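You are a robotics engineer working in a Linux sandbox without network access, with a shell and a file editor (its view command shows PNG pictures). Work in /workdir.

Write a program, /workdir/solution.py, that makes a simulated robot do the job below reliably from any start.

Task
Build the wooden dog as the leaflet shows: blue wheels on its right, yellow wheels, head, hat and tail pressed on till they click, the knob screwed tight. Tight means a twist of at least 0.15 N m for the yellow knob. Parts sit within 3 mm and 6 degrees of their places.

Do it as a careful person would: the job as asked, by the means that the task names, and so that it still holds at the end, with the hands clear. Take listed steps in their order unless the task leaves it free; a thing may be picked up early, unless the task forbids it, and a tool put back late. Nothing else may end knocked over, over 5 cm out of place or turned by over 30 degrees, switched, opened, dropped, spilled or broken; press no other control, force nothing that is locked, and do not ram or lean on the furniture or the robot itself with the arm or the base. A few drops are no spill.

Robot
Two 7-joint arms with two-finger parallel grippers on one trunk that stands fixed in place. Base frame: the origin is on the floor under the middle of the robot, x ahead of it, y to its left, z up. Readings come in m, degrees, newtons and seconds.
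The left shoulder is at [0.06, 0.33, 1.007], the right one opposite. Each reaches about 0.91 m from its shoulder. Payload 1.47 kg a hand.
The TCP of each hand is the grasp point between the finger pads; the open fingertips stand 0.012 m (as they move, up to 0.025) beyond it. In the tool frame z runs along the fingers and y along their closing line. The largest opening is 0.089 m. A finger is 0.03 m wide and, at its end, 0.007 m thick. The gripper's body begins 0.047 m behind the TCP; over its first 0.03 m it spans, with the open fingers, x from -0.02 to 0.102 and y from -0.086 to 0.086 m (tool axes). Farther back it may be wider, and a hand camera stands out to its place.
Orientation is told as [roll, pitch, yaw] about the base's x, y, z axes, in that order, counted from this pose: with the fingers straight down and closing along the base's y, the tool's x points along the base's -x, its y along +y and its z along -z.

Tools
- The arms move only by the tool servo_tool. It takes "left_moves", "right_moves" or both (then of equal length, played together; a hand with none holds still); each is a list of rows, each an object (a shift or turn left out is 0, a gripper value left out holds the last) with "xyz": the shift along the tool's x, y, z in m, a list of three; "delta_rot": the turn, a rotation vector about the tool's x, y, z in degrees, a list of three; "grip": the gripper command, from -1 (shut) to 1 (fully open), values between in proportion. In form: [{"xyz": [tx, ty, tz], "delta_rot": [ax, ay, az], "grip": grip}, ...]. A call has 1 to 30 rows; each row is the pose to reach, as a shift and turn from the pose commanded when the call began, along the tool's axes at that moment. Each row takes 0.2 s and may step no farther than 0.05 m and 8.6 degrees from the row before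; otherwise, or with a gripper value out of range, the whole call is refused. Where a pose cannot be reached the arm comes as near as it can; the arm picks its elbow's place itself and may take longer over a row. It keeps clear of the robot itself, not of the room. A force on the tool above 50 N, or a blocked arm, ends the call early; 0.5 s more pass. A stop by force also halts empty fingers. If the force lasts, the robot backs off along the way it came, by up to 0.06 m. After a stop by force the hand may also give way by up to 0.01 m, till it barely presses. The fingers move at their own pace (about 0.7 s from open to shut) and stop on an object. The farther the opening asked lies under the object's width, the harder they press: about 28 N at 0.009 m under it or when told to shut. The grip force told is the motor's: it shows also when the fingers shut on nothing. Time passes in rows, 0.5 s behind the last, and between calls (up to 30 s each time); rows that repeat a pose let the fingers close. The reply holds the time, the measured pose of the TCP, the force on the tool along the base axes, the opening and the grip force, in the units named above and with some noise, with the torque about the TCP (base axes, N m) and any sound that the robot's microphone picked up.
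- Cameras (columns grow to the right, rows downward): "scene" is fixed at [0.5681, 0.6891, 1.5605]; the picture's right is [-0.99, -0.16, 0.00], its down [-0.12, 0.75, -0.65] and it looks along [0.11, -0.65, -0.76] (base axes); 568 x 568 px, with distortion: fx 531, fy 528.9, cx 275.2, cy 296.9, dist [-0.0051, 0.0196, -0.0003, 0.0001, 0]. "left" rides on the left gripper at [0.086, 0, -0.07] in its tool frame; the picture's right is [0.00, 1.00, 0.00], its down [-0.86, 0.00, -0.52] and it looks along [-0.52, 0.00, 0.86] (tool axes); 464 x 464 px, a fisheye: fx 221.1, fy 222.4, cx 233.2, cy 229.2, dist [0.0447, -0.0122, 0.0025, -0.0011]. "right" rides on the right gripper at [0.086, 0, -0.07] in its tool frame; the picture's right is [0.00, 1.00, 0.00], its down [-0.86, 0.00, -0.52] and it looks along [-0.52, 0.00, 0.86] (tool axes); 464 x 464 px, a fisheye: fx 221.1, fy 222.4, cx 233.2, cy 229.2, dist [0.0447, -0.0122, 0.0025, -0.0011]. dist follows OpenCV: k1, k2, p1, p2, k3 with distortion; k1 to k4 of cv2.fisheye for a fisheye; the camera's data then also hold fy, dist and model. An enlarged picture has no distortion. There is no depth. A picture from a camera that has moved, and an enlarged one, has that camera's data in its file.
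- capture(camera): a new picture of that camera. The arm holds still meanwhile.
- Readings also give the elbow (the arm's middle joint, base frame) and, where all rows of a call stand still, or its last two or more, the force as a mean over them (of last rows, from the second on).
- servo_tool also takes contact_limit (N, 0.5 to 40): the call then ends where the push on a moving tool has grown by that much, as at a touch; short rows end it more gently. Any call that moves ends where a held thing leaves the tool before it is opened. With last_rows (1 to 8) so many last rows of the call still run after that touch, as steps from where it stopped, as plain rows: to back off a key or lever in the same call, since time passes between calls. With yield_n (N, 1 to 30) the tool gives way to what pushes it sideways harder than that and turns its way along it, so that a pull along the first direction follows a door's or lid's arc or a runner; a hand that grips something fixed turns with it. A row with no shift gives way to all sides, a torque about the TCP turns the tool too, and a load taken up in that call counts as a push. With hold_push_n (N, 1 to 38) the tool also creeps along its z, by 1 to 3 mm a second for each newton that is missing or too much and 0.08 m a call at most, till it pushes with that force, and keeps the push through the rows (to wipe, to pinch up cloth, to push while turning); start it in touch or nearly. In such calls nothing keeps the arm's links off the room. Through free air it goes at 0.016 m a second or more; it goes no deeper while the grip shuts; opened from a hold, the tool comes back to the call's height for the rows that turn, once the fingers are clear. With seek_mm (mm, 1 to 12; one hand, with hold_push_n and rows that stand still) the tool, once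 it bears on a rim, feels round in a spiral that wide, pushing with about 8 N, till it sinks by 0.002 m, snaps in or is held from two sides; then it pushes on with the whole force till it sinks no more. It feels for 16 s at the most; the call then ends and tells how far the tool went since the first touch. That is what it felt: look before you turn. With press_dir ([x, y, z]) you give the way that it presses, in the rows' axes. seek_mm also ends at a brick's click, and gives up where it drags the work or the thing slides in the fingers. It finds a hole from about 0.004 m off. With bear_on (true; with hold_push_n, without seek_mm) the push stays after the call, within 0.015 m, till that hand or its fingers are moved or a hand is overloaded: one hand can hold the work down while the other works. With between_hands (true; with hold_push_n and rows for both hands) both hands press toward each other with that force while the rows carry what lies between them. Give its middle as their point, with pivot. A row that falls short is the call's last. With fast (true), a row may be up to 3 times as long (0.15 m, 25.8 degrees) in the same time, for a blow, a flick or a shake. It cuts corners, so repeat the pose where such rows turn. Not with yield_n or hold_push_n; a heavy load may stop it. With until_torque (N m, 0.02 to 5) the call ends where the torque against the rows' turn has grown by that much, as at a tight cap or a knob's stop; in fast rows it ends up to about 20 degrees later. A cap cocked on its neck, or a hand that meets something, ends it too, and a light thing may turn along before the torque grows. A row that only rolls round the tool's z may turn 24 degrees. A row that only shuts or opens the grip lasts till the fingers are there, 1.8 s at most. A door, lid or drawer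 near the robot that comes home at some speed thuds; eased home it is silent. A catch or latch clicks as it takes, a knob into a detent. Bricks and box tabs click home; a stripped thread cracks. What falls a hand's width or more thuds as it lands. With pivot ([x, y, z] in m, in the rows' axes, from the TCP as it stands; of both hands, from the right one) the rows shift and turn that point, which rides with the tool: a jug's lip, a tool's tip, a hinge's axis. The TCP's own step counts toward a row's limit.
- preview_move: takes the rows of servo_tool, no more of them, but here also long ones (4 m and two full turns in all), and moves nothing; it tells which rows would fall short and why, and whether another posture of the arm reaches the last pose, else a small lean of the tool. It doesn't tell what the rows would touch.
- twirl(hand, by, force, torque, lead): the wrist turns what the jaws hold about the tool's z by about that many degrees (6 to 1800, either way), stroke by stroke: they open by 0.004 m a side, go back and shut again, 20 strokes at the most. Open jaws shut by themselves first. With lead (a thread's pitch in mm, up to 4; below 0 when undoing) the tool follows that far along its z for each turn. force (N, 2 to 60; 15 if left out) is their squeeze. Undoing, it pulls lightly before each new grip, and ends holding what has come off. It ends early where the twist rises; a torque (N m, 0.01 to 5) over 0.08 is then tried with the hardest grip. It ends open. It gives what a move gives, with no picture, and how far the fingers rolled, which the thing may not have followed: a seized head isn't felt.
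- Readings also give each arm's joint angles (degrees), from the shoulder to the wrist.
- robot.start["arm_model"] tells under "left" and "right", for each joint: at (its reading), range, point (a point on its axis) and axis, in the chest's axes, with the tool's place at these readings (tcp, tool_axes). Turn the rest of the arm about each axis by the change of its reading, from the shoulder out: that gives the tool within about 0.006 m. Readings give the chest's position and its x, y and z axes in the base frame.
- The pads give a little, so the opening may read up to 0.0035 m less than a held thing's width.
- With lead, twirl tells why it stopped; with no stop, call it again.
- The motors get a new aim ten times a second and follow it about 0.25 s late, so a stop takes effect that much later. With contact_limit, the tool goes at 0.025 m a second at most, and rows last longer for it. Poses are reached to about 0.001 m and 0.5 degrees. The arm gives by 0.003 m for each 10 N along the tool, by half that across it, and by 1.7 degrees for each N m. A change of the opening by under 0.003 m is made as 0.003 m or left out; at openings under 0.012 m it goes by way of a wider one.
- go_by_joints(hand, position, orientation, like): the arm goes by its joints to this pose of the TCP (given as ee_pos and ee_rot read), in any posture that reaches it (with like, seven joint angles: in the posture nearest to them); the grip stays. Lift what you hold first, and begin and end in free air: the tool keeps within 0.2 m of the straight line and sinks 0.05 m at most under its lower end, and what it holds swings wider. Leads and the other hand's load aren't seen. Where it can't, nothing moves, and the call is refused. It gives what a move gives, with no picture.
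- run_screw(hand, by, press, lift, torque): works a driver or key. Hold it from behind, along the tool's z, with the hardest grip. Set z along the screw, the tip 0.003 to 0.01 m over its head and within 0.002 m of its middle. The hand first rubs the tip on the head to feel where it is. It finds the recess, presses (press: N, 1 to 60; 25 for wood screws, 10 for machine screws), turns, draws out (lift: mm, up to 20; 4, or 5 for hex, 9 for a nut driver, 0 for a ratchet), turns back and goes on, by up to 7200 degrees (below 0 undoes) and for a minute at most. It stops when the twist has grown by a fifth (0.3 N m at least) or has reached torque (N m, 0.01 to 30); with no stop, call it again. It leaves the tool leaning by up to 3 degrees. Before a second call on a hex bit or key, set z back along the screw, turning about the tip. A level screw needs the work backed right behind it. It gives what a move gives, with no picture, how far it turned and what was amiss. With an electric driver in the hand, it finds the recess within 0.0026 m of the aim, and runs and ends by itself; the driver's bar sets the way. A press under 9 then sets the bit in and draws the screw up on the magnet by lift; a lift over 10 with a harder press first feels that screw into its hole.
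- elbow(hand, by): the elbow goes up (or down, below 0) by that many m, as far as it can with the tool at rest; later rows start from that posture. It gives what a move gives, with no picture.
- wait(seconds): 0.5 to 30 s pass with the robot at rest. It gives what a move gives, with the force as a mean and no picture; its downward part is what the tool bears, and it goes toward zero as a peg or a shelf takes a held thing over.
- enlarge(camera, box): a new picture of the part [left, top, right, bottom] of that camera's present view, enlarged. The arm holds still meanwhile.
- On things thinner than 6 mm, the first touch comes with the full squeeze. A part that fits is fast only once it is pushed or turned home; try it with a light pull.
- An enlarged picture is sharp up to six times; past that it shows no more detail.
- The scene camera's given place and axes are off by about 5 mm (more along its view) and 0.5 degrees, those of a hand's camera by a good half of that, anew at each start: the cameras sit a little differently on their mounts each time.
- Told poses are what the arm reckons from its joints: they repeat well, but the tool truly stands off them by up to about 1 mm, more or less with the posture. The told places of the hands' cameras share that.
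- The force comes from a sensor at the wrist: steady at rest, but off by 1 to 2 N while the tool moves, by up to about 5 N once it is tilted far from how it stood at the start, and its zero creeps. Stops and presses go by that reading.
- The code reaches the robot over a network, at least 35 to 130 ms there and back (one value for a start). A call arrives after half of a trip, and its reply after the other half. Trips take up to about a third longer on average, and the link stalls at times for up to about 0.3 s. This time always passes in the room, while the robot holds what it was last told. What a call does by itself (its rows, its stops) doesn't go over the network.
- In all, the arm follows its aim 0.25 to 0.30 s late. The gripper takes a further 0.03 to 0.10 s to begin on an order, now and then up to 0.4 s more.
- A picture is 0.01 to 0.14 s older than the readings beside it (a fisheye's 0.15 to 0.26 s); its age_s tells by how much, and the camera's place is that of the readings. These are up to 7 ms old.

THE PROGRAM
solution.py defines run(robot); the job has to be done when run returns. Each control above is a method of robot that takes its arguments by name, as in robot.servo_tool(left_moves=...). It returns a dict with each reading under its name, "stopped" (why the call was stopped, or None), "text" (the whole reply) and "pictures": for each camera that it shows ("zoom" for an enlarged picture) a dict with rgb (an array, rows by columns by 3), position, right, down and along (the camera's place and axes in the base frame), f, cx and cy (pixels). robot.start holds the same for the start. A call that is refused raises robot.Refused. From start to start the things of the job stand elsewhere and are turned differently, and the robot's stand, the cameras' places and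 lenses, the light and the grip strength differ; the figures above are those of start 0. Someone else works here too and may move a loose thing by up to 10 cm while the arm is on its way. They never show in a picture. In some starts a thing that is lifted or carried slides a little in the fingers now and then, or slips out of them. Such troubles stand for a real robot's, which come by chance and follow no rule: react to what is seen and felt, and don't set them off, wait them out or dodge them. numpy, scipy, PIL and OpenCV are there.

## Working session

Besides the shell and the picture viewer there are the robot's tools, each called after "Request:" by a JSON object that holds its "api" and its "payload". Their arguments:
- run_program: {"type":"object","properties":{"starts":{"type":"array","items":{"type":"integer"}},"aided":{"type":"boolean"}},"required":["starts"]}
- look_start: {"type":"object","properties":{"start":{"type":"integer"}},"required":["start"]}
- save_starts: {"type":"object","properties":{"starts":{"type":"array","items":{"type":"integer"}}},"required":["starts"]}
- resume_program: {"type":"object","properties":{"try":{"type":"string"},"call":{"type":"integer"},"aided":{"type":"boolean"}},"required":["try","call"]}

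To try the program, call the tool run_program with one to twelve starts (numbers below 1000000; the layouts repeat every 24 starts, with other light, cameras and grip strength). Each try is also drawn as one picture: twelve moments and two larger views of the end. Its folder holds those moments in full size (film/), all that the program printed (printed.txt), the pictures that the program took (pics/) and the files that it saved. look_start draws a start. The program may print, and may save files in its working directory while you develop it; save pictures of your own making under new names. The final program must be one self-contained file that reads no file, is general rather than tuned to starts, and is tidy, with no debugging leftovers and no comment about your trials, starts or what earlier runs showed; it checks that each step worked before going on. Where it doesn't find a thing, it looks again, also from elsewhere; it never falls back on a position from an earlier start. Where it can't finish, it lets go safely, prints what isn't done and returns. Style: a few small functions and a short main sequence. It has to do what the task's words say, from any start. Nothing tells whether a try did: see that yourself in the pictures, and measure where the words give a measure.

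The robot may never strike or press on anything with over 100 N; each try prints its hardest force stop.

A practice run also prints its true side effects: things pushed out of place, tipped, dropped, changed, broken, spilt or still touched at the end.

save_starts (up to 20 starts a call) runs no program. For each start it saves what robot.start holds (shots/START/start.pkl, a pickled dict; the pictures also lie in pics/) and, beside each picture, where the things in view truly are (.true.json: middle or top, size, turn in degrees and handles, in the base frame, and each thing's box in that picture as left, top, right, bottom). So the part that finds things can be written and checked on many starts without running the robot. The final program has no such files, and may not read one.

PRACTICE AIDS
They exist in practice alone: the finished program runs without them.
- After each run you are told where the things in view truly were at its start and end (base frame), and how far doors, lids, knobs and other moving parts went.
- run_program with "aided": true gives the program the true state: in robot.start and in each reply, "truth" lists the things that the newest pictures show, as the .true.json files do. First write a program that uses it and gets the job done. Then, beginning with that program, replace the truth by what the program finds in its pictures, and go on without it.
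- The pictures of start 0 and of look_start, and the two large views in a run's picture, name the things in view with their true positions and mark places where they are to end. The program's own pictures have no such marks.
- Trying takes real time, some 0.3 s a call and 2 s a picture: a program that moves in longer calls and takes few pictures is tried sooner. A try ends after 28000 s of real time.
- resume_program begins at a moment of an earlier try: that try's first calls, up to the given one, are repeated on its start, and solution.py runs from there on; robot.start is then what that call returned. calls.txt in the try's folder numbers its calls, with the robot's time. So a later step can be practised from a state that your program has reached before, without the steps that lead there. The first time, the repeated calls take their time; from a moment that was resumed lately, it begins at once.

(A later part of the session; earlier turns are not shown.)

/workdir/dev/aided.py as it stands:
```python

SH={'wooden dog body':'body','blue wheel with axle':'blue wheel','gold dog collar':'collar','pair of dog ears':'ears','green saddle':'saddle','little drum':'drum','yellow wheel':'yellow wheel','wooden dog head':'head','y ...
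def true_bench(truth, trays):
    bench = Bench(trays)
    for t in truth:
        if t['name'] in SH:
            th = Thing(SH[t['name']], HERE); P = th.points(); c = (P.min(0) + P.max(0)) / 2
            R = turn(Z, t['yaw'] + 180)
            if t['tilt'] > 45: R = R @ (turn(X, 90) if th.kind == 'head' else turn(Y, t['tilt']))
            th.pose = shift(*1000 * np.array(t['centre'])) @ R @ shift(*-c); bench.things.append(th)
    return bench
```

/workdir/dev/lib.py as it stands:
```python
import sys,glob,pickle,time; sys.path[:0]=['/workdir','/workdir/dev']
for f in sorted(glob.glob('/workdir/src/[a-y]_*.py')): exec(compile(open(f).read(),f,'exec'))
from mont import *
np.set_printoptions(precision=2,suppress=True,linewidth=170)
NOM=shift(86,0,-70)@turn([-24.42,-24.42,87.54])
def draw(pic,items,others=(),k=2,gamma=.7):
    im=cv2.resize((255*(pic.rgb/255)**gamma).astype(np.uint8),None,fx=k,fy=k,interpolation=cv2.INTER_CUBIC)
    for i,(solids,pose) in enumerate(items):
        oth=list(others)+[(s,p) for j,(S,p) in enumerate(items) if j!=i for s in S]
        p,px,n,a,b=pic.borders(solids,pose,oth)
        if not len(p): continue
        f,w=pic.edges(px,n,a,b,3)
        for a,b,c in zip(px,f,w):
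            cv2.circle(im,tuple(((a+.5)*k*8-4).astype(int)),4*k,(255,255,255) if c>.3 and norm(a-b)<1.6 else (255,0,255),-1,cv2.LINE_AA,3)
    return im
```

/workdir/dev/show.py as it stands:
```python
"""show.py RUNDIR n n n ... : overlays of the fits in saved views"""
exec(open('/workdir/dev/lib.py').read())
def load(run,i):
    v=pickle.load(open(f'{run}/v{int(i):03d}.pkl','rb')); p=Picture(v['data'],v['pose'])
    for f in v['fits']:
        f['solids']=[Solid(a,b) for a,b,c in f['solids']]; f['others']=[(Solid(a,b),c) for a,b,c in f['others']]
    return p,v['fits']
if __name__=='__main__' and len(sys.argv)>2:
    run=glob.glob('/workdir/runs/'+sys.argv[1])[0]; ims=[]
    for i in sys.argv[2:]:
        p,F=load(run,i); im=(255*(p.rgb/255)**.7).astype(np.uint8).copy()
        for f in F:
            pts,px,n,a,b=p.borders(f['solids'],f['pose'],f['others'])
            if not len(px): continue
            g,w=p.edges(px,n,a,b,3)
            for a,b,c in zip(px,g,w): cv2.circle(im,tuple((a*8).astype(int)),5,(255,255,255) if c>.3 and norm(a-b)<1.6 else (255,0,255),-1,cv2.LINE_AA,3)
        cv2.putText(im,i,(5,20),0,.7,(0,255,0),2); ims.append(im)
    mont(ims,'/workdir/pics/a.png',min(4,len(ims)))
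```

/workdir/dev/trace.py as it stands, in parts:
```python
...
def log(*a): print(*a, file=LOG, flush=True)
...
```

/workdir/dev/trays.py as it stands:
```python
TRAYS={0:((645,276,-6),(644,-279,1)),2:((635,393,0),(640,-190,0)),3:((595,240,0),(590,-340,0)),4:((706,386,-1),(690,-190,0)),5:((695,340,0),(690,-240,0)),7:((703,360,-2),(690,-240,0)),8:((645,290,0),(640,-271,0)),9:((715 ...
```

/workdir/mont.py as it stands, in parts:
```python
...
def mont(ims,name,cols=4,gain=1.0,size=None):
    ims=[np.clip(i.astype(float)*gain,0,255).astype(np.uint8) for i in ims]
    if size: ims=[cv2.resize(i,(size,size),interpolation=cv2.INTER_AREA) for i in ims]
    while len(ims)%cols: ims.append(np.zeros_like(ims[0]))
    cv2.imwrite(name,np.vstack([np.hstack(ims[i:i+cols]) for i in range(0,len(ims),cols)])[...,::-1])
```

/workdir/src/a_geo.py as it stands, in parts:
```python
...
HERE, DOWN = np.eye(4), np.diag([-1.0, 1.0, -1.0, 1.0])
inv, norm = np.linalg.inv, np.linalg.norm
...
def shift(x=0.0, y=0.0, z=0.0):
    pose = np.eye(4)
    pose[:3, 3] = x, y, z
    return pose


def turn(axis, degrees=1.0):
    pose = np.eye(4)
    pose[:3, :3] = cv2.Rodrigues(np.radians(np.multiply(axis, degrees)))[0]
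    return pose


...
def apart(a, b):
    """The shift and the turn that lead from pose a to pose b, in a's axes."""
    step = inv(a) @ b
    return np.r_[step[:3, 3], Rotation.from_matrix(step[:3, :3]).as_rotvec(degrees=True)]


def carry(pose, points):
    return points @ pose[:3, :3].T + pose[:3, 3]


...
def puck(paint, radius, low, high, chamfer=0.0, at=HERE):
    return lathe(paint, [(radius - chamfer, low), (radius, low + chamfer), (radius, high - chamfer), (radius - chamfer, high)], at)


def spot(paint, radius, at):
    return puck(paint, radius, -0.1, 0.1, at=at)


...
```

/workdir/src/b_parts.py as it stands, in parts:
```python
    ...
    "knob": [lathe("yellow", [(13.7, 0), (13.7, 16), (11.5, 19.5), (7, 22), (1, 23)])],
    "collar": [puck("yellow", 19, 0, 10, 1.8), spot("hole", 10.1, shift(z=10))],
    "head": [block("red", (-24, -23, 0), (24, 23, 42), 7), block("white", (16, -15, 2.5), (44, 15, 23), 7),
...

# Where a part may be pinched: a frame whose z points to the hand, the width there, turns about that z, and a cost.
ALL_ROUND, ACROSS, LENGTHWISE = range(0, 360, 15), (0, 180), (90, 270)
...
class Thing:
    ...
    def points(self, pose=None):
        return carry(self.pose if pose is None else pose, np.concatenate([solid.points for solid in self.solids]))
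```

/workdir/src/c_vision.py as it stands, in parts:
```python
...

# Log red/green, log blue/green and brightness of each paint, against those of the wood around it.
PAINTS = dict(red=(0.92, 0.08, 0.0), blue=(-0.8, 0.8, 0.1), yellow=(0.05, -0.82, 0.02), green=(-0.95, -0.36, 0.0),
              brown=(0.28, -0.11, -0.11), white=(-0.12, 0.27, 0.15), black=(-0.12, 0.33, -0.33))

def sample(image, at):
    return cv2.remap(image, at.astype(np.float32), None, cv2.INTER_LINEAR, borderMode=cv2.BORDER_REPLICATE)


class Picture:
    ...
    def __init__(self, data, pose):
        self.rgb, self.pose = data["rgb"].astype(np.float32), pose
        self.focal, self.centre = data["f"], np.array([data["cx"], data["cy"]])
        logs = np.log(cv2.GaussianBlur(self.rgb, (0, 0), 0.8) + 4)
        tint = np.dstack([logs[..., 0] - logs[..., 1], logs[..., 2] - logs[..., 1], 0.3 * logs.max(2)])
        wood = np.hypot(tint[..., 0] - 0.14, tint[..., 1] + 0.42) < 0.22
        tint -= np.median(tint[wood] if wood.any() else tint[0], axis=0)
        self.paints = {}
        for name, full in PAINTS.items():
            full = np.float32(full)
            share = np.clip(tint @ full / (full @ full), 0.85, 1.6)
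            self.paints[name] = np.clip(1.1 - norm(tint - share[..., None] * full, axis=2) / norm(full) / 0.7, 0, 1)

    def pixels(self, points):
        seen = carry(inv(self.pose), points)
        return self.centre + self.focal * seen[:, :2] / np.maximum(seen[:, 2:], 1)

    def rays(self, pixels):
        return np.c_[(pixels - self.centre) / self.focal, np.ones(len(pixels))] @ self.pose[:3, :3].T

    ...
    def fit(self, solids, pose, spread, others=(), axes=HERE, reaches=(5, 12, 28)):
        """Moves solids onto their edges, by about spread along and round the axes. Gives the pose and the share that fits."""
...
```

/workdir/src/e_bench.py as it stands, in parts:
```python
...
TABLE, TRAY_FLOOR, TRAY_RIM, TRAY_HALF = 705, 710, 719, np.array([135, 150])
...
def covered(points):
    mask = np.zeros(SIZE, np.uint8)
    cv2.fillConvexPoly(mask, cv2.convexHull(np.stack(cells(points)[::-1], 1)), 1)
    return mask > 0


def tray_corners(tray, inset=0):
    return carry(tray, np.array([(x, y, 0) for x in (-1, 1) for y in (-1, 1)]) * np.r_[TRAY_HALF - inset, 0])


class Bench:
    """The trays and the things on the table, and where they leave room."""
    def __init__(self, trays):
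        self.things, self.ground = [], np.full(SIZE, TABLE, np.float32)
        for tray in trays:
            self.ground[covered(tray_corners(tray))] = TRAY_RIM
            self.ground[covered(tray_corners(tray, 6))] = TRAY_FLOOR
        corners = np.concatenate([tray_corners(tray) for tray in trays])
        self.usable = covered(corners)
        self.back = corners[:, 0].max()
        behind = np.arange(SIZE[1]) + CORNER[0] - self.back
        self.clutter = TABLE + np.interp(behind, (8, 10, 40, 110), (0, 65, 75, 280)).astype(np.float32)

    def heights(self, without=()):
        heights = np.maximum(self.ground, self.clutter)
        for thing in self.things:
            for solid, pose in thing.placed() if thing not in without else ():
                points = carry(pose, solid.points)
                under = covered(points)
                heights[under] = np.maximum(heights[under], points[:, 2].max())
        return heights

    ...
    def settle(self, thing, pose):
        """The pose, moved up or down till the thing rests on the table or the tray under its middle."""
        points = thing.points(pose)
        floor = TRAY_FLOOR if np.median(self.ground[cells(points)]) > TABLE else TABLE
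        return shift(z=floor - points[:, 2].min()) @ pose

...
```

View /workdir/pics/a.png

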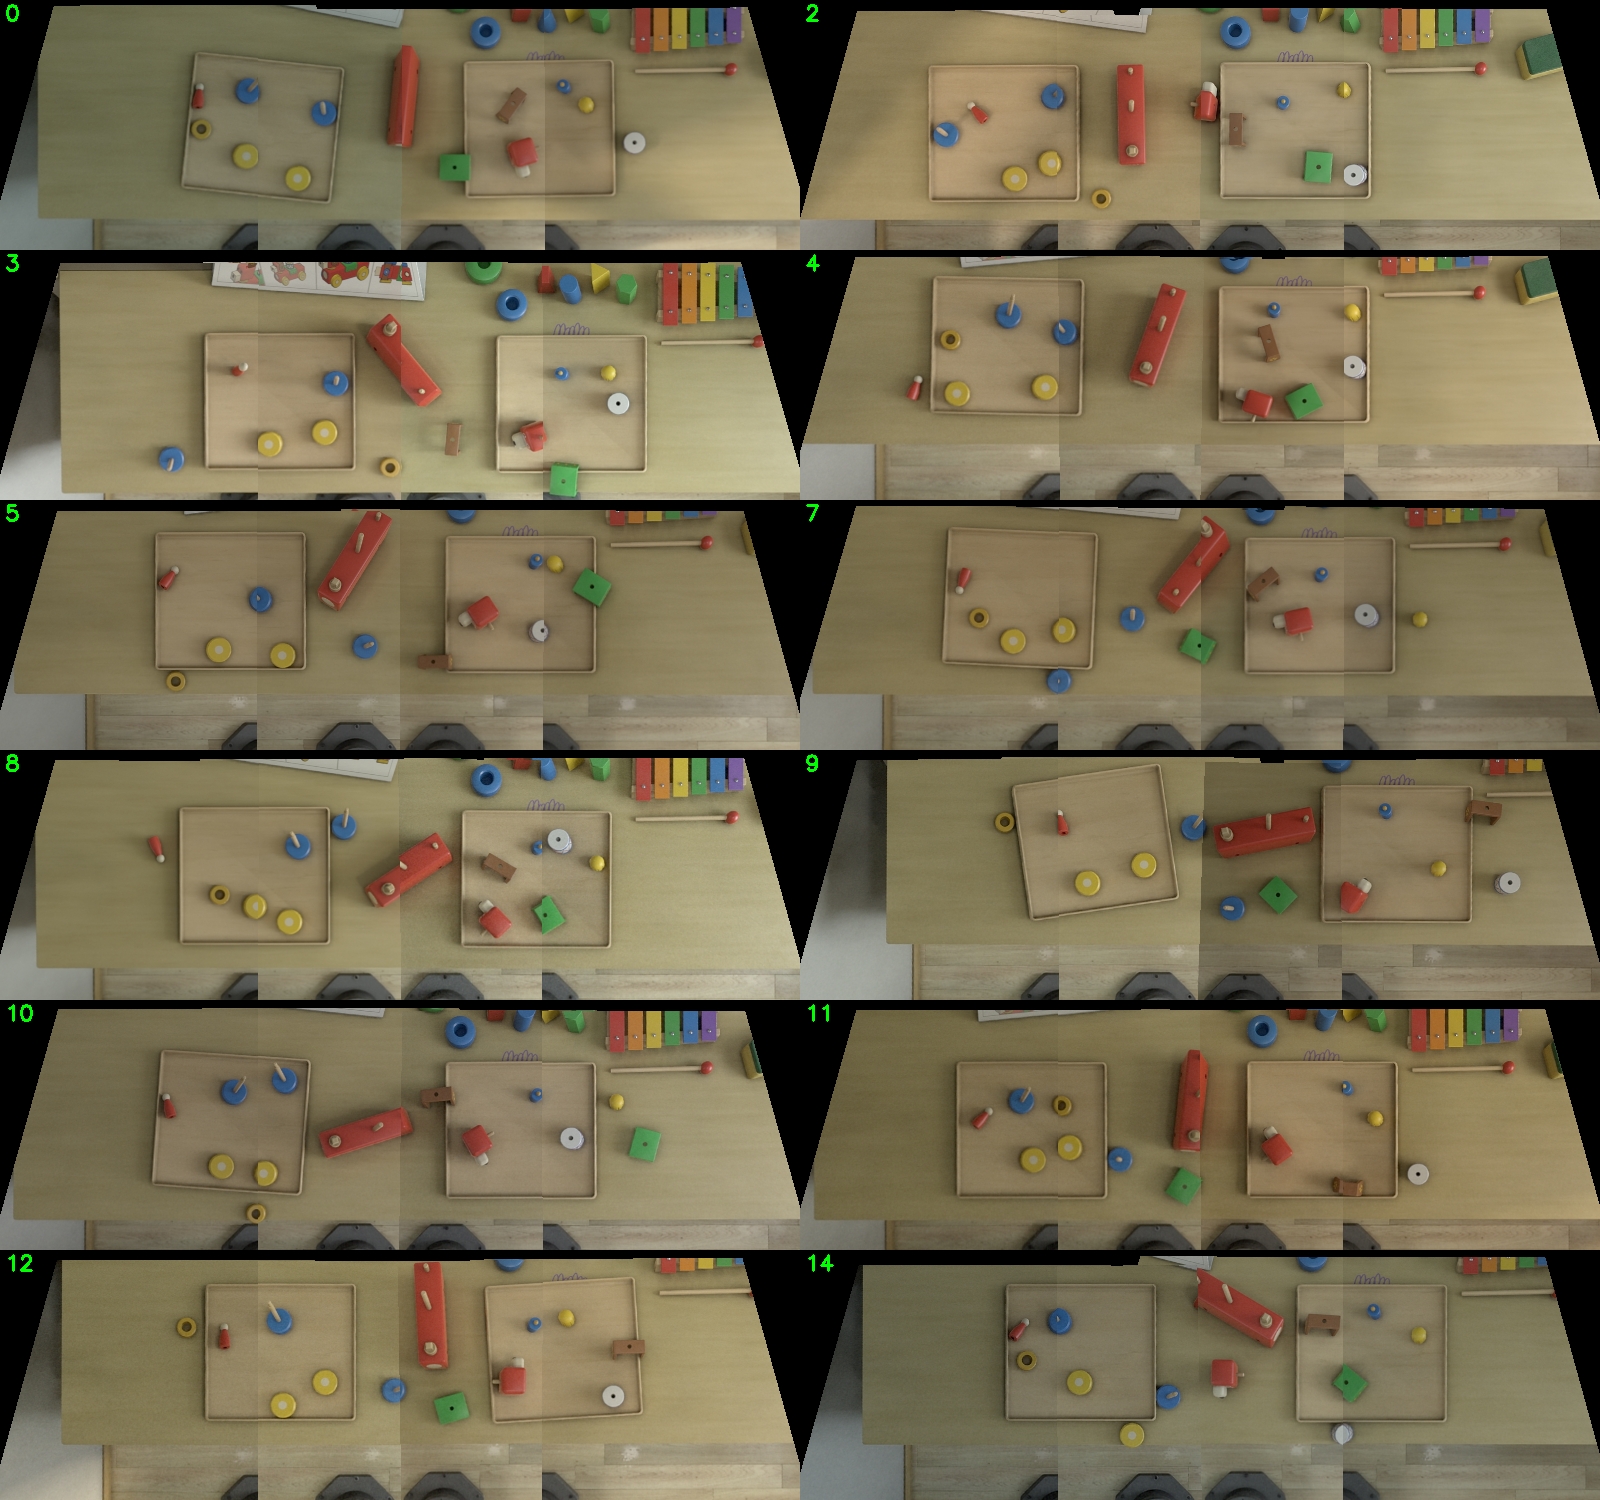

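```bash
cd /workdir && python - <<'E'
s=open('src/b_parts.py').read()
s=s.replace('''# Where a part may be pinched''','''# The ways in which a part can lie, and how many turns about the vertical look different.
LYING, FLIPPED, TIPPED = turn(X, 90), turn(X, 180), turn(Y, 90)
RESTS = {
    "body": [(HERE, 36), (LYING, 36), (inv(LYING), 36)],
    "blue wheel": [(HERE, 1), (turn(Y, 109), 24)],
    "yellow wheel": [(HERE, 1), (FLIPPED, 1), (TIPPED, 24)],
    "saddle": [(HERE, 24), (FLIPPED, 24), (LYING, 24), (TIPPED, 24)],
    "drum": [(HERE, 1), (TIPPED, 24)],
    "knob": [(HERE, 1), (TIPPED, 24)],
    "collar": [(HERE, 1), (TIPPED, 24)],
    "head": [(HERE, 24), (LYING, 24), (inv(LYING), 24), (inv(TIPPED), 24)],
    "ears": [(HERE, 24), (FLIPPED, 24), (LYING, 24), (turn(Y, 98), 24)],
    "hat": [(HERE, 1), (TIPPED, 24)],
    "tail": [(HERE, 1), (turn(Y, 96), 24)],
}

# Where a part may be pinched''')
open('src/b_parts.py','w').write(s)
s=open('src/c_vision.py').read()
s+='''
    def ground(self, pixel, height):
        ray = self.rays(np.array([pixel]))[0]
        return self.pose[:3, 3] + ray * (height - self.pose[2, 3]) / ray[2]

    def blobs(self, paint):
        """The middle, the size and the area of each patch of a paint, in pixels."""
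        mask = cv2.morphologyEx(np.uint8(self.paints[paint] > 0.45), cv2.MORPH_CLOSE, np.ones((5, 5)))
        _, _, boxes, _ = cv2.connectedComponentsWithStats(mask)
        return [(box[:2] + box[2:4] / 2, box[2:4], box[4]) for box in boxes[1:] if box[4] > 25]

    def sketch(self, solids, pose):
        """The solids' paints as they would show, each with a mask, and the pixel of the masks' corner."""
        clouds = sorted(((carry(pose, s.points), s.paint) for s in solids), key=lambda c: -norm(c[0].mean(0) - self.pose[:3, 3]))
        flats, paints = [self.pixels(points) for points, _ in clouds], [paint for _, paint in clouds]
        low, high = np.concatenate(flats).min(0).astype(int) - 8, np.concatenate(flats).max(0).astype(int) + 9
        drawn = np.zeros(np.minimum(high - low, 900)[::-1], np.uint8)
        for flat, paint in zip(flats, paints):
            cv2.fillConvexPoly(drawn, cv2.convexHull(np.int32(8 * (flat - low))), paints.index(paint) + 1, shift=3)
        return {paint: np.float32(drawn == paints.index(paint) + 1) for paint in set(paints) & set(PAINTS)}, drawn, low

    def match(self, solids, pose, play):
        """Slides the solids by up to play pixels till they cover their paints best. Gives the likeness and the pose."""
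        masks, drawn, corner = self.sketch(solids, pose)
        around, size = cv2.dilate(np.float32(drawn > 0), np.ones((11, 11))), np.add(drawn.shape[::-1], 2 * play)
        likeness = 0
        for paint, mask in masks.items():
            window = cv2.warpAffine(self.paints[paint], np.float32(np.c_[np.eye(2), play - corner]), size)
            likeness += cv2.matchTemplate(window, mask - around * (1 - mask), cv2.TM_CCORR)
        _, best, _, at = cv2.minMaxLoc(likeness / (sum(mask.sum() for mask in masks.values()) + 1))
        middle = carry(pose, solids[0].points.mean(0))
        return best, shift(*self.ground(self.pixels(middle[None])[0] + at - play, middle[2]) - middle) @ pose

    def erase(self, thing):
        masks, drawn, corner = self.sketch(thing.solids, thing.pose)
        hidden = cv2.warpAffine(cv2.dilate(drawn, np.ones((5, 5))), np.float32(np.c_[np.eye(2), corner]), self.rgb.shape[1::-1])
        for paint in masks:
            self.paints[paint][hidden > 0] = 0

    def shows(self, points):
        pixels = self.pixels(points)
        return ((pixels > 0) & (pixels < np.array(self.rgb.shape[1::-1]) - 1)).all(1)
'''
open('src/c_vision.py','w').write(s)
open('src/f_search.py','w').write('''

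# ---------------------------------------------------------------- finding things

RESTING, HELD = (6, 6, 0.7, 0.3, 0.3, 6), (2.5, 0.4, 2.5, 0.6, 2, 0.6)


def find_trays(pictures):
    """Lays the pictures flat on the rims' plane and looks on each side for a rectangle of edges of a tray's size."""
    places = np.stack(np.meshgrid(np.arange(400.0, 920), np.arange(-700.0, 700), TRAY_RIM), -1).reshape(-1, 3)
    edges, weights = 0, 1e-6
    for picture in pictures:
        flat = sample(np.log(picture.rgb.sum(2) + 12), picture.pixels(places).reshape(1400, -1, 2))
        ridge = [np.clip(-cv2.Sobel(cv2.GaussianBlur(flat, (0, 0), 1.5), -1, *way), 0, 0.06) for way in ((2, 0), (0, 2))]
        weight = (picture.shows(places) * np.exp(-norm(places[:, :2] - picture.pose[:2, 3], axis=1) / 150)).reshape(1400, -1, 1)
        edges, weights = edges + weight * np.dstack(ridge), weights + weight
    edges, best = np.float32(edges / weights), {}
    for yaw in range(-20, 21):
        corners, sides = tray_corners(shift(190, 190) @ turn(Z, yaw), 2)[:, :2], np.zeros((2, 381, 381), np.uint8)
        for way, a, b in ((0, 0, 1), (0, 2, 3), (1, 0, 2), (1, 1, 3)):
            cv2.line(sides[way], np.int32(8 * corners[a]), np.int32(8 * corners[b]), 255, 2, cv2.LINE_AA, 3)
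        match = cv2.matchTemplate(edges, np.float32(np.dstack(sides)), cv2.TM_CCORR)
        for first in (0, 510):
            _, score, _, (x, y) = cv2.minMaxLoc(match[first:first + 510])
            best[first] = max(best.get(first, ()), (score, x + 590, y + first - 510, yaw))
    return [shift(x, y) @ turn(Z, yaw) for _, x, y, yaw in best.values()]


def guesses(picture, bench, thing):
    """Poses in which the thing would look like one of the picture's patches of its paint, with their likeness."""
    middle = shift(*-thing.solids[0].points.mean(0))
    for centre, size, area in picture.blobs(thing.solids[0].paint):
        for rest, count in RESTS[thing.kind]:
            pose = bench.settle(thing, shift(*picture.ground(centre, TRAY_RIM)) @ rest @ middle)
            place = picture.ground(centre, (pose @ inv(middle))[2, 3])
            masks, drawn, _ = picture.sketch(thing.solids, pose)
            if not bench.near(place) or area < 0.25 * masks[thing.solids[0].paint].sum():
                continue
            play = int(np.clip((size.max() - min(drawn.shape)) / 2 + 14, 8, 60))
            for yaw in np.arange(count) * 360 / count:
                likeness, pose = picture.match(thing.solids, shift(*place) @ turn(Z, yaw) @ rest @ middle, play)
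                yield likeness - (rest is not HERE) * 0.03, bench.settle(thing, pose), picture


def search(pictures, bench, thing, others=(), near=None):
    """The pose that suits the pictures best, and how well it does, from 0 to 1."""
    def rating(pose):
        seen = [picture for picture in pictures if picture.shows(thing.points(pose)).mean() > 0.9]
        return np.mean([picture.match(thing.solids, pose, 2)[0] for picture in seen] or [0])

    found = [guess for picture in pictures for guess in guesses(picture, bench, thing)
             if near is None or norm(guess[1][:2, 3] - near[:2, 3]) < 45]
    tried, results = [], [(0.0, thing.pose)]
    for _, pose, picture in sorted(found, key=lambda guess: -guess[0])[:60]:
        if len(tried) < 6 and all(np.abs(apart(pose, other)).max() > 20 for other in tried):
            tried.append(pose)
            pose, share = picture.fit(thing.solids, pose, RESTING, others, reaches=(5, 12))
            results.append((0.7 * rating(pose) + 0.3 * share, pose))
    score, pose = max(results, key=lambda result: result[0])
    return pose, score
''')
s=open('src/e_bench.py').read()
s=s.replace('''        self.usable = covered(corners)
''','''        self.usable = covered(np.r_[corners, corners + (-15, 200, 0)])
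''').replace('''    def heights(self''','''    def near(self, place):
        return self.back - 370 < place[0] < self.back + 70

    def heights(self''')
open('src/e_bench.py','w').write(s)
E
cat > dev/d13.py <<'E'
exec(open('/workdir/dev/show.py').read().split("if __name__")[0])
exec(open('/workdir/dev/trays.py').read())
for s in TRAYS:
    P=[load(f'/workdir/runs/015_start{s}',i)[0] for i in (2,3,4,5)]; t=time.time()
    T=find_trays(P)[::-1]
    print(s,[apart(shift(*a[:2])@turn(Z,a[2]),b)[[0,1,5]] for a,b in zip(TRAYS[s],T)],round(time.time()-t,1))
E
python dev/d13.py
```

```text
0 [array([-0.89, -1.1 , -0.  ]), array([-2.  ,  0.03, -0.  ])] 3.1
2 [array([-2., -2.,  0.]), array([-2., -2.,  0.])] 2.8
3 [array([2., 1., 0.]), array([ 3., -2.,  0.])] 3.0
4 [array([ 1.02, -0.98,  0.  ]), array([0., 1., 0.])] 3.1
5 [array([ 1., -2.,  0.]), array([ 0., -2.,  0.])] 2.2
7 [array([-0.96, -1.03, -1.  ]), array([-3.,  0.,  0.])] 2.6
8 [array([3., 0., 0.]), array([ 1., -2.,  0.])] 2.7
9 [array([-1.13, -0.85,  0.  ]), array([ 0., -2.,  0.])] 2.8
10 [array([-2.92, -1.21,  0.  ]), array([-1., -2.,  0.])] 2.7
11 [array([-2., -1.,  0.]), array([ 0., -5.,  0.])] 2.7
12 [array([-1.,  0.,  0.]), array([3.1 , 1.84, 1.  ])] 3.0
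14 [array([-1., -1.,  0.]), array([ 2., -2.,  0.])] 2.7
```

```bash
cd /workdir && cat > dev/d14.py <<'E'
exec(open('/workdir/dev/show.py').read().split("if __name__")[0])
exec(open('/workdir/dev/trays.py').read()); exec(open('/workdir/dev/aided.py').read())
import json
def truth(n):
    seen={}
    for c in ('scene','left','right'):
        for t in json.load(open(f'/workdir/shots/{n}/pics/000_{c}.true.json'))['things']:
            if 'tilt' in t: seen[t['name'],tuple(t['centre'])]=t
    return list(seen.values())
ORDER=["body","head","saddle","blue wheel","blue wheel","yellow wheel","yellow wheel","drum","ears","collar","knob","hat","tail"]
def mid(t): P=t.points(HERE); return carry(t.pose,(P.min(0)+P.max(0))/2)
if __name__=='__main__' and len(sys.argv)>1:
  for s in map(int,sys.argv[1:]):
    P=[load(f'/workdir/runs/015_start{s}',i)[0] for i in (2,3,4,5)]; t=time.time()
    T=[shift(*a[:2])@turn(Z,a[2]) for a in TRAYS[s]]; B=Bench(T); G=true_bench(truth(s),T).things; out=[]
    for k in ORDER:
        th=Thing(k,HERE); th.pose,score=search(P,B,th); B.things.append(th)
        for p in P: p.erase(th)
        g=min([g for g in G if g.kind==k],key=lambda g:norm(mid(g)-mid(th)))
        e=norm(mid(g)-mid(th)); up=abs(g.pose[2,2]-th.pose[2,2])>.3
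        a=np.degrees(np.arccos(np.clip(g.pose[:3,0]@th.pose[:3,0] if k!='tail' else g.pose[:3,2]@th.pose[:3,2],-1,1)))
        if k in('saddle','ears'): a=min(a,180-a)
        out.append(f"{k[:4]} {score:.2f} {e:.0f}"+(f"/{a:.0f}" if k in('body','head','saddle','ears','tail') else '')+(' UP' if up else ''))
    print(s,' | '.join(out),'%.0fs'%(time.time()-t),flush=True)
E
(python dev/d14.py 0 2 3 4 5 7 > /tmp/a & python dev/d14.py 8 9 10 11 12 14 > /tmp/b; wait); cat /tmp/a /tmp/b
```

```text
0 body 0.89 1/0 | head 0.74 4/1 | sadd 0.87 3/0 | blue 0.84 0 | blue 0.83 1 | yell 0.82 1 | yell 0.76 0 | drum 0.52 1 | ears 0.74 2/2 | coll 0.52 976 UP | knob 0.83 1 | hat 0.63 2 | tail 0.75 1/168 12s
2 body 0.92 2/0 | head 0.82 2/1 | sadd 0.92 1/0 | blue 0.84 1 | blue 0.77 1 | yell 0.85 1 | yell 0.84 1 | drum 0.47 1 | ears 0.67 1/1 | coll 0.55 741 UP | knob 0.86 1 | hat 0.72 2 | tail 0.76 1/168 10s
3 body 0.89 2/0 | head 0.69 2/1 | sadd 0.85 3/1 | blue 0.85 2 | blue 0.82 4 | yell 0.76 3 | yell 0.73 2 | drum 0.56 3 | ears 0.56 2/1 | coll 0.51 473 UP | knob 0.52 470 | hat 0.66 3 | tail 0.71 3/0 9s
4 body 0.89 3/1 | head 0.66 4/0 | sadd 0.85 2/2 | blue 0.83 3 | blue 0.83 2 | yell 0.84 1 | yell 0.81 1 | drum 0.46 2 | ears 0.74 2/0 | coll 0.56 807 UP | knob 0.66 172 UP | hat 0.63 2 | tail 0.75 1/108 10s
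5 body 0.88 2/0 | head 0.77 2/1 | sadd 0.85 2/2 | blue 0.84 2 | blue 0.83 2 | yell 0.85 1 | yell 0.82 1 | drum 0.45 1 | ears 0.57 3/1 | coll 0.49 802 UP | knob 0.20 216 UP | hat 0.66 1 | tail 0.75 2/107 10s
7 body 0.89 1/1 | head 0.81 3/0 | sadd 0.84 2/0 | blue 0.84 2 | blue 0.77 2 | yell 0.85 2 | yell 0.81 1 | drum 0.45 3 | ears 0.70 2/0 | coll 0.59 17 UP | knob 0.80 5 | hat 0.68 1 | tail 0.75 1/168 10s
8 body 0.88 2/0 | head 0.67 10/3 UP | sadd 0.87 1/0 | blue 0.83 5 | blue 0.82 2 | yell 0.84 3 | yell 0.79 3 | drum 0.45 3 | ears 0.68 2/0 | coll 0.67 3 | knob 0.72 2 | hat 0.68 2 | tail 0.81 3/120 11s
9 body 0.89 2/0 | head 0.73 3/1 | sadd 0.87 1/0 | blue 0.82 2 | blue 0.74 0 | yell 0.86 1 | yell 0.84 1 | drum 0.50 2 | ears 0.57 5/4 | coll 0.62 1 | knob 0.84 1 | hat 0.69 2 | tail 0.81 1/168 9s
10 body 0.89 2/0 | head 0.72 6/0 | sadd 0.92 2/0 | blue 0.82 2 | blue 0.81 1 | yell 0.83 1 | yell 0.82 1 | drum 0.46 2 | ears 0.59 3/3 | coll 0.59 876 UP | knob 0.79 5 UP | hat 0.67 3 | tail 0.80 3/168 10s
11 body 0.87 4/0 | head 0.73 4/0 | sadd 0.85 1/0 | blue 0.82 2 | blue 0.77 4 | yell 0.85 2 | yell 0.85 2 | drum 0.46 4 | ears 0.41 5/3 UP | coll 0.69 0 | knob 0.80 4 | hat 0.65 4 | tail 0.73 3/168 10s
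12 body 0.86 4/0 | head 0.83 5/1 | sadd 0.85 3/0 | blue 0.83 0 | blue 0.82 1 | yell 0.84 0 | yell 0.82 1 | drum 0.51 3 | ears 0.69 4/2 | coll 0.52 759 UP | knob 0.22 298 UP | hat 0.67 5 | tail 0.79 1/168 9s
14 body 0.89 3/0 | head 0.77 1/0 | sadd 0.91 3/1 | blue 0.88 1 | blue 0.87 3 | yell 0.86 0 | yell 0.68 4 | drum 0.45 2 | ears 0.78 4/0 | coll 0.69 1 | knob 0.87 3 | hat 0.70 3 | tail 0.79 1/168 11s
```

```bash
cd /workdir && cat > dev/d15.py <<'E'
exec(open('/workdir/dev/d14.py').read().split("if __name__")[0].replace("exec(open('/workdir/dev/show.py').read().split(\"",'') if 0 else open('/workdir/dev/d14.py').read().rsplit("if __name__",1)[0])
ims=[]
for s,k,paint in [(0,'collar','yellow'),(2,'collar','yellow'),(5,'collar','yellow'),(12,'collar','yellow'),(0,'knob','yellow'),(8,'head','white'),(11,'ears','brown'),(3,'ears','brown'),(5,'drum','white'),(0,'hat','blue')]:
    P=[load(f'/workdir/runs/015_start{s}',i)[0] for i in (2,3,4,5)]
    g=[g for g in true_bench(truth(s),[HERE]).things if g.kind==k][0]
    P=sorted(P,key=lambda p:norm(p.pose[:2,3]-mid(g)[:2]))[:2]; col=[]
    for p in P:
        c=p.pixels(mid(g)[None])[0]
        f=lambda a:cv2.resize(cv2.getRectSubPix(a,(64,64),tuple(c)),(150,150),interpolation=cv2.INTER_CUBIC)
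        col+=[np.clip(255*(f(p.rgb).clip(0)/255)**.7,0,255),np.dstack([f(p.paints[paint]*255).clip(0,255)]*3)]
    ims.append(np.vstack(col).astype(np.uint8))
    p=P[0]; L=np.log(p.rgb+4); T=np.dstack([L[...,0]-L[...,1],L[...,2]-L[...,1],.3*L.max(2)]); T-=np.median(T[np.hypot(T[...,0]-.14,T[...,1]+.42)<.22],0)
    if paint=='yellow': print(s,k,np.median(sample(T,p.pixels(g.pose[:3,3]+np.array([(r*np.cos(a),r*np.sin(a),10) for a in np.arange(0,6.3,.3) for r in ([13,15] if k=='collar' else [5,8])]))[None])[0],0))
mont(ims,'/workdir/pics/a.png',10)
E
python dev/d15.py
```

```text
0 collar [ 0.14 -0.63  0.05]
2 collar [ 0.11 -0.67  0.05]
5 collar [ 0.13 -0.63  0.06]
12 collar [ 0.14 -0.8   0.03]
0 knob [ 0.06 -0.92  0.06]
```

View /workdir/pics/a.png

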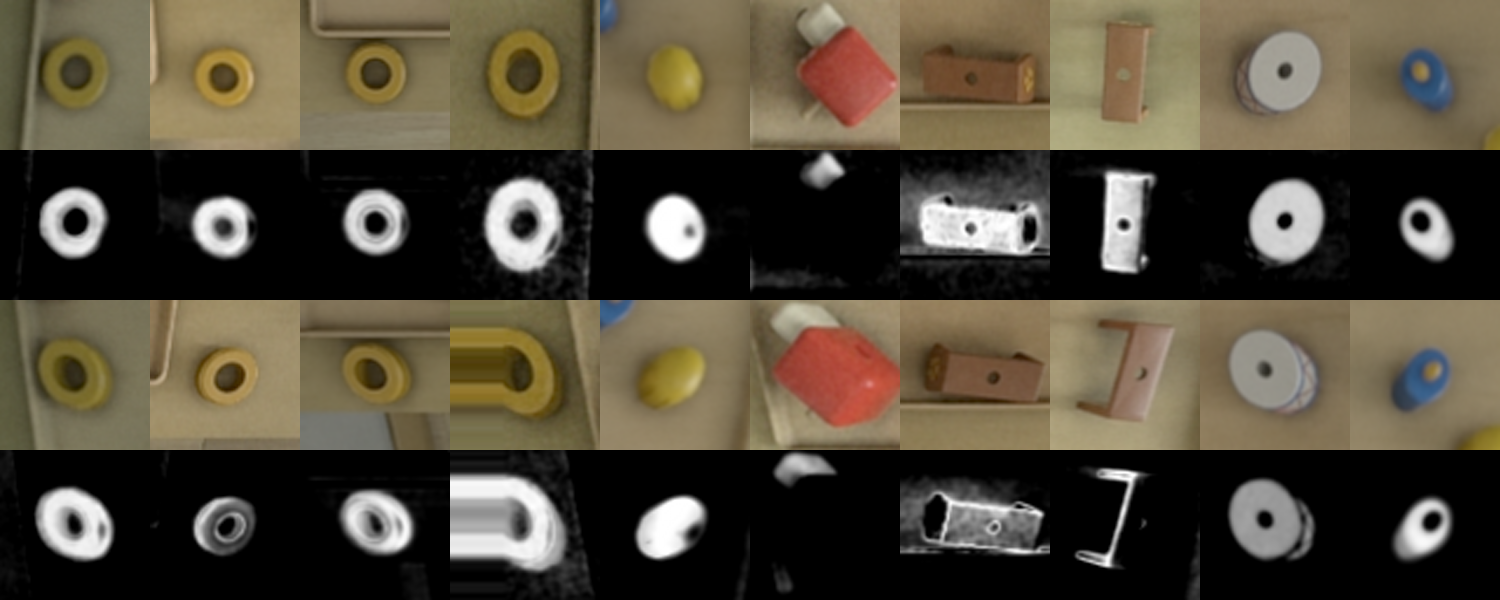

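```bash
cd /workdir && cat > dev/d16.py <<'E'
exec(open('/workdir/dev/d14.py').read().rsplit("if __name__",1)[0])
R={'ears':[],'collar':[],'floor':[]}
for s in TRAYS:
    P=[load(f'/workdir/runs/015_start{s}',i)[0] for i in (2,3,4,5)]
    G=true_bench(truth(s),[HERE]).things
    for p in P:
        L=np.log(cv2.GaussianBlur(p.rgb,(0,0),.8)+4); T=np.dstack([L[...,0]-L[...,1],L[...,2]-L[...,1],.3*L.max(2)]); w=np.median(T[np.hypot(T[...,0]-.14,T[...,1]+.42)<.22],0); T-=w
        for g in G:
            if g.kind in R and p.shows(g.points()).all():
                pts=np.array([(x,y,35) for x in(-5,0,5) for y in(-18,-12,12,18)]) if g.kind=='ears' else np.array([(14*np.cos(a),14*np.sin(a),10) for a in np.arange(0,6.3,.3)])
                ring=np.array([(45*np.cos(a),45*np.sin(a),0) for a in np.arange(0,6.3,.2)])
                m=lambda q:np.median(sample(T,p.pixels(carry(g.pose,q))[None])[0],0)
                R[g.kind].append(np.r_[s,norm(p.pose[:2,3]-g.pose[:2,3]),m(pts),m(ring),w])
for r in sorted(R['ears'],key=lambda r:r[3]): print(r)
print(np.percentile(R['collar'],[5,25,50,75,95],axis=0)[:,2:5])
E
python dev/d16.py
```

```text
[  9.   234.18   0.35  -0.16  -0.09   0.06  -0.08  -0.04   0.13  -0.4    1.39]
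[  4.   131.7    0.34  -0.15  -0.09   0.05   0.01   0.03   0.15  -0.4    1.42]
[  8.   248.21   0.33  -0.15  -0.1    0.05   0.03   0.01   0.07  -0.36   1.47]
[ 11.   146.84   0.35  -0.14  -0.1    0.05  -0.03  -0.03   0.17  -0.47   1.42]
[  0.   239.78   0.34  -0.13  -0.11   0.04   0.04  -0.01   0.11  -0.4    1.4 ]
[  7.   149.07   0.34  -0.13  -0.09   0.05   0.     0.01   0.13  -0.38   1.37]
[ 14.   252.76   0.34  -0.1   -0.1    0.04   0.04   0.01   0.06  -0.36   1.37]
[ 14.   188.14   0.3   -0.09  -0.07   0.03   0.03   0.04   0.08  -0.35   1.37]
[ 5.   67.79  0.32 -0.09 -0.13  0.01 -0.08 -0.03  0.14 -0.4   1.38]
[ 8.   99.53  0.31 -0.08 -0.06  0.04  0.06  0.05  0.08 -0.39  1.43]
[ 3.   61.71  0.28 -0.08 -0.06 -0.02 -0.01 -0.01  0.08 -0.39  1.47]
[ 12.   120.71   0.29  -0.07  -0.07   0.05  -0.02  -0.02   0.12  -0.41   1.47]
[  0.   131.9    0.29  -0.05  -0.06   0.03   0.05   0.03   0.12  -0.4    1.38]
[ 10.   140.1    0.33  -0.05  -0.11   0.05  -0.05  -0.07   0.11  -0.37   1.37]
[ 2.   90.85  0.28 -0.03 -0.1   0.04  0.04  0.02  0.1  -0.38  1.43]
[ 10.   249.6    0.3    0.02  -0.07   0.04  -0.04  -0.07   0.12  -0.39   1.38]
[  2.   225.75   0.24   0.04  -0.06   0.03   0.08   0.05   0.17  -0.43   1.45]
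[ 11.   158.2    0.26   0.04  -0.04   0.04   0.01   0.03   0.18  -0.47   1.39]
[  5.   214.64   0.23   0.08  -0.06  -0.02   0.01   0.     0.14  -0.41   1.37]
[  3.   250.16   0.11   0.22   0.02  -0.01   0.04   0.02   0.13  -0.4    1.44]
[[ 0.09 -0.84  0.  ]
 [ 0.11 -0.73  0.02]
 [ 0.13 -0.66  0.05]
 [ 0.14 -0.57  0.06]
 [ 0.15 -0.28  0.07]]
```

```bash
cd /workdir && python - <<'E'
s=open('src/c_vision.py').read()
a=s.index("# Log red"); b=s.index("def sample")
s=s[:a]+'''# Log red/green, log blue/green and brightness of each paint, matt and with a sheen, against those of the wood around it.
PAINTS = dict(red=[(0.92, 0.08, 0.0)], blue=[(-0.8, 0.8, 0.1)], yellow=[(0.05, -0.82, 0.02)], green=[(-0.95, -0.36, 0.0)],
              gold=[(0.12, -0.72, 0.03), (0.15, -0.5, 0.07)], brown=[(0.33, -0.13, -0.1), (0.29, -0.01, -0.08)],
              white=[(-0.12, 0.27, 0.15)], black=[(-0.12, 0.33, -0.33)])


def likeness(tint, full):
    share = np.clip(tint @ full / (full @ full), 0.85, 1.6)
    return np.clip(1.1 - norm(tint - share[..., None] * full, axis=2) / norm(full) / 0.7, 0, 1)


'''+s[b:]
a=s.index("        self.paints = {}"); b=s.index("    def pixels")
s=s[:a]+'''        self.paints = {name: np.max([likeness(tint, np.float32(full)) for full in shades], 0) for name, shades in PAINTS.items()}

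'''+s[b:]
s=s.replace('''        likeness = 0
''','''        cover = 0
''').replace("likeness += cv2","cover += cv2").replace("cv2.minMaxLoc(likeness /","cv2.minMaxLoc(cover /")
s=s.replace('''        for paint in masks:
            self.paints[paint][hidden > 0] = 0''','''        for paint in self.paints.values():
            paint[hidden > 0] = 0''').replace("        masks, drawn, corner = self.sketch(thing.solids, thing.pose)","        _, drawn, corner = self.sketch(thing.solids, thing.pose)")
open('src/c_vision.py','w').write(s)
s=open('src/b_parts.py').read()
s=s.replace('[puck("yellow", 19, 0, 10, 1.8), spot("hole", 10.1, shift(z=10))]','[puck("gold", 19, 0, 10, 1.8), spot("hole", 10.1, shift(z=10))]')
a=s.index("# The ways in which"); b=s.index("# Where a part may")
s=s[:a]+'''# The ways in which a part can lie: the usual ones, and those after a fall.
LYING, FLIPPED, TIPPED = turn(X, 90), turn(X, 180), turn(Y, 90)
RESTS = {
    "body": ([HERE, LYING], [inv(LYING)]),
    "blue wheel": ([HERE], [turn(Y, 109)]),
    "yellow wheel": ([HERE], [FLIPPED, TIPPED]),
    "saddle": ([HERE], [FLIPPED, LYING, TIPPED]),
    "drum": ([HERE], [TIPPED]),
    "knob": ([HERE], [TIPPED]),
    "collar": ([HERE], [TIPPED]),
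    "head": ([HERE, LYING, inv(LYING)], [inv(TIPPED)]),
    "ears": ([HERE], [FLIPPED, LYING, turn(Y, 98)]),
    "hat": ([HERE], [TIPPED]),
    "tail": ([HERE, turn(Y, 96)], []),
}
CORNERED = "body", "saddle", "head", "ears"

'''+s[b:]
open('src/b_parts.py','w').write(s)
s=open('src/f_search.py').read()
a=s.index("def guesses")
s=s[:a]+'''def guesses(picture, bench, thing):
    """Poses in which the thing would look like one of the picture's patches of its paint, with their odds."""
    middle, (usual, fallen) = shift(*-thing.solids[0].points.mean(0)), RESTS[thing.kind]
    for centre, size, area in picture.blobs(thing.solids[0].paint):
        for i, rest in enumerate(usual + fallen):
            pose = bench.settle(thing, shift(*picture.ground(centre, TRAY_RIM)) @ rest @ middle)
            place = picture.ground(centre, (pose @ inv(middle))[2, 3])
            masks, drawn, _ = picture.sketch(thing.solids, pose)
            if not bench.near(place) or area < 0.25 * masks[thing.solids[0].paint].sum():
                continue
            play = int(np.clip((size.max() - min(drawn.shape)) / 2 + 14, 8, 60))
            for yaw in range(0, 360, 12) if thing.kind in CORNERED or abs(rest[2, 2]) < 0.9 else [0]:
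                cover, pose = picture.match(thing.solids, shift(*place) @ turn(Z, yaw) @ rest @ middle, play)
                yield cover, 1 if i < len(usual) else 0.9, bench.settle(thing, pose), picture


def search(pictures, bench, thing, others=(), near=None):
    """The pose that suits the pictures best, and how well it does, from 0 to 1."""
    def rating(pose):
        seen = [picture for picture in pictures if picture.shows(thing.points(pose)).mean() > 0.9]
        weights = [np.exp(-norm(picture.pose[:2, 3] - pose[:2, 3]) / 150) for picture in seen]
        return np.average([picture.match(thing.solids, pose, 2)[0] for picture in seen], weights=weights) if seen else 0

    found = [guess for picture in pictures for guess in guesses(picture, bench, thing)
             if near is None or norm(guess[2][:2, 3] - near[:2, 3]) < 45]
    tried, results = [], [(0.0, thing.pose)]
    for _, odds, pose, picture in sorted(found, key=lambda guess: -guess[0] * guess[1])[:60]:
        if len(tried) < 6 and all(np.abs(apart(pose, other)).max() > 20 for other in tried):
            tried.append(pose)
            pose, share = picture.fit(thing.solids, pose, RESTING, others, reaches=(5, 12))
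            results.append((odds * (0.7 * rating(pose) + 0.3 * share), pose))
    score, pose = max(results, key=lambda result: result[0])
    return pose, score
'''
open('src/f_search.py','w').write(s)
E
sed -i 's/"drum","ears","collar","knob","hat","tail"/"drum","ears","collar","knob","hat","tail"/' dev/d14.py
(python dev/d14.py 0 2 3 4 5 7 > /tmp/a & python dev/d14.py 8 9 10 11 12 14 > /tmp/b; wait); cat /tmp/a /tmp/b | cut -d'|' -f1,2,8-
```

```text
0 body 0.89 1/0 | head 0.73 4/1 | drum 0.52 1 | ears 0.79 2/1 | coll 0.73 1 | knob 0.84 1 | hat 0.64 2 | tail 0.76 1/168 20s
2 body 0.92 2/0 | head 0.82 2/1 | drum 0.47 1 | ears 0.77 1/2 | coll 0.38 20 UP | knob 0.86 1 | hat 0.71 2 | tail 0.77 1/168 18s
3 body 0.89 2/0 | head 0.68 2/0 | drum 0.56 3 | ears 0.71 2/0 | coll 0.63 3 | knob 0.82 3 | hat 0.67 3 | tail 0.70 3/0 10s
4 body 0.88 3/1 | head 0.70 4/0 | drum 0.45 2 | ears 0.76 2/0 | coll 0.69 2 | knob 0.76 2 | hat 0.63 2 | tail 0.74 1/106 12s
5 body 0.88 2/0 | head 0.77 2/1 | drum 0.46 1 | ears 0.69 3/1 | coll 0.45 802 UP | knob 0.20 223 | hat 0.66 1 | tail 0.77 2/107 11s
7 body 0.89 1/1 | head 0.78 3/0 | drum 0.44 3 | ears 0.74 2/1 | coll 0.73 2 | knob 0.79 5 | hat 0.67 1 | tail 0.75 1/168 11s
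8 body 0.88 2/0 | head 0.71 3/0 | drum 0.45 3 | ears 0.74 2/1 | coll 0.75 3 | knob 0.73 2 | hat 0.68 2 | tail 0.81 3/119 14s
9 body 0.89 2/0 | head 0.75 3/1 | drum 0.50 2 | ears 0.63 5/4 | coll 0.67 1 | knob 0.84 1 | hat 0.69 2 | tail 0.81 1/168 10s
10 body 0.88 2/0 | head 0.72 6/0 | drum 0.47 2 | ears 0.73 3/2 | coll 0.61 2 | knob 0.78 1 | hat 0.67 3 | tail 0.81 3/168 13s
11 body 0.87 4/0 | head 0.78 4/0 | drum 0.49 4 | ears 0.51 6/6 | coll 0.75 0 | knob 0.81 4 | hat 0.65 4 | tail 0.69 3/168 12s
12 body 0.87 4/0 | head 0.83 5/1 | drum 0.52 3 | ears 0.75 4/0 | coll 0.47 768 UP | knob 0.17 298 UP | hat 0.67 5 | tail 0.78 1/168 12s
14 body 0.89 3/0 | head 0.77 1/0 | drum 0.45 2 | ears 0.82 4/0 | coll 0.81 1 | knob 0.87 3 | hat 0.70 3 | tail 0.78 1/168 12s
```

```bash
cd /workdir && cat > dev/d17.py <<'E'
exec(open('/workdir/dev/d14.py').read().rsplit("if __name__",1)[0])
for s,k in ((2,'collar'),(5,'collar'),(12,'collar'),(11,'ears')):
    P=[load(f'/workdir/runs/015_start{s}',i)[0] for i in (2,3,4,5)]
    T=[shift(*a[:2])@turn(Z,a[2]) for a in TRAYS[s]]; B=Bench(T); g=[g for g in true_bench(truth(s),T).things if g.kind==k][0]
    for p in P:
        if p.shows(g.points()).mean()>.9:
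            F=sorted([f for f in guesses(p,B,g) if norm(f[2][:2,3]-g.pose[:2,3])<40],key=lambda f:-f[0]*f[1])
            print(s,k,round(norm(p.pose[:2,3]-g.pose[:2,3])),'match %.2f'%p.match(g.solids,g.pose,4)[0],'fit %.2f'%p.fit(g.solids,g.pose,RESTING,reaches=(5,12))[1],[(round(f[0],2),f[1]) for f in F[:3]],[(round(f[0],2)) for f in F if f[1]==1][:1])
E
python dev/d17.py
```

```text
2 collar 91 match 0.49 fit 1.00 [(0.48, 1), (0.35, 0.9), (0.3, 0.9)] [0.48]
2 collar 244 match 0.46 fit 0.79 [(0.48, 1), (0.48, 0.9), (0.47, 0.9)] [0.48]
2 collar 346 match 0.52 fit 0.87 [(0.75, 0.9), (0.75, 0.9), (0.71, 0.9)] [0.52]
5 collar 311 match 0.58 fit 0.84 [(0.67, 0.9), (0.67, 0.9), (0.65, 0.9)] [0.55]
5 collar 43 match 0.56 fit 0.90 [(0.56, 1), (0.36, 0.9), (0.32, 0.9)] [0.56]
12 collar 173 match 0.56 fit 0.90 [(0.56, 1), (0.4, 0.9), (0.38, 0.9)] [0.56]
11 ears 158 match 0.47 fit 0.57 [(0.59, 0.9), (0.57, 0.9), (0.57, 0.9)] [0.47]
11 ears 147 match 0.54 fit 0.73 [(0.51, 1), (0.51, 1), (0.5, 1)] [0.51]
```

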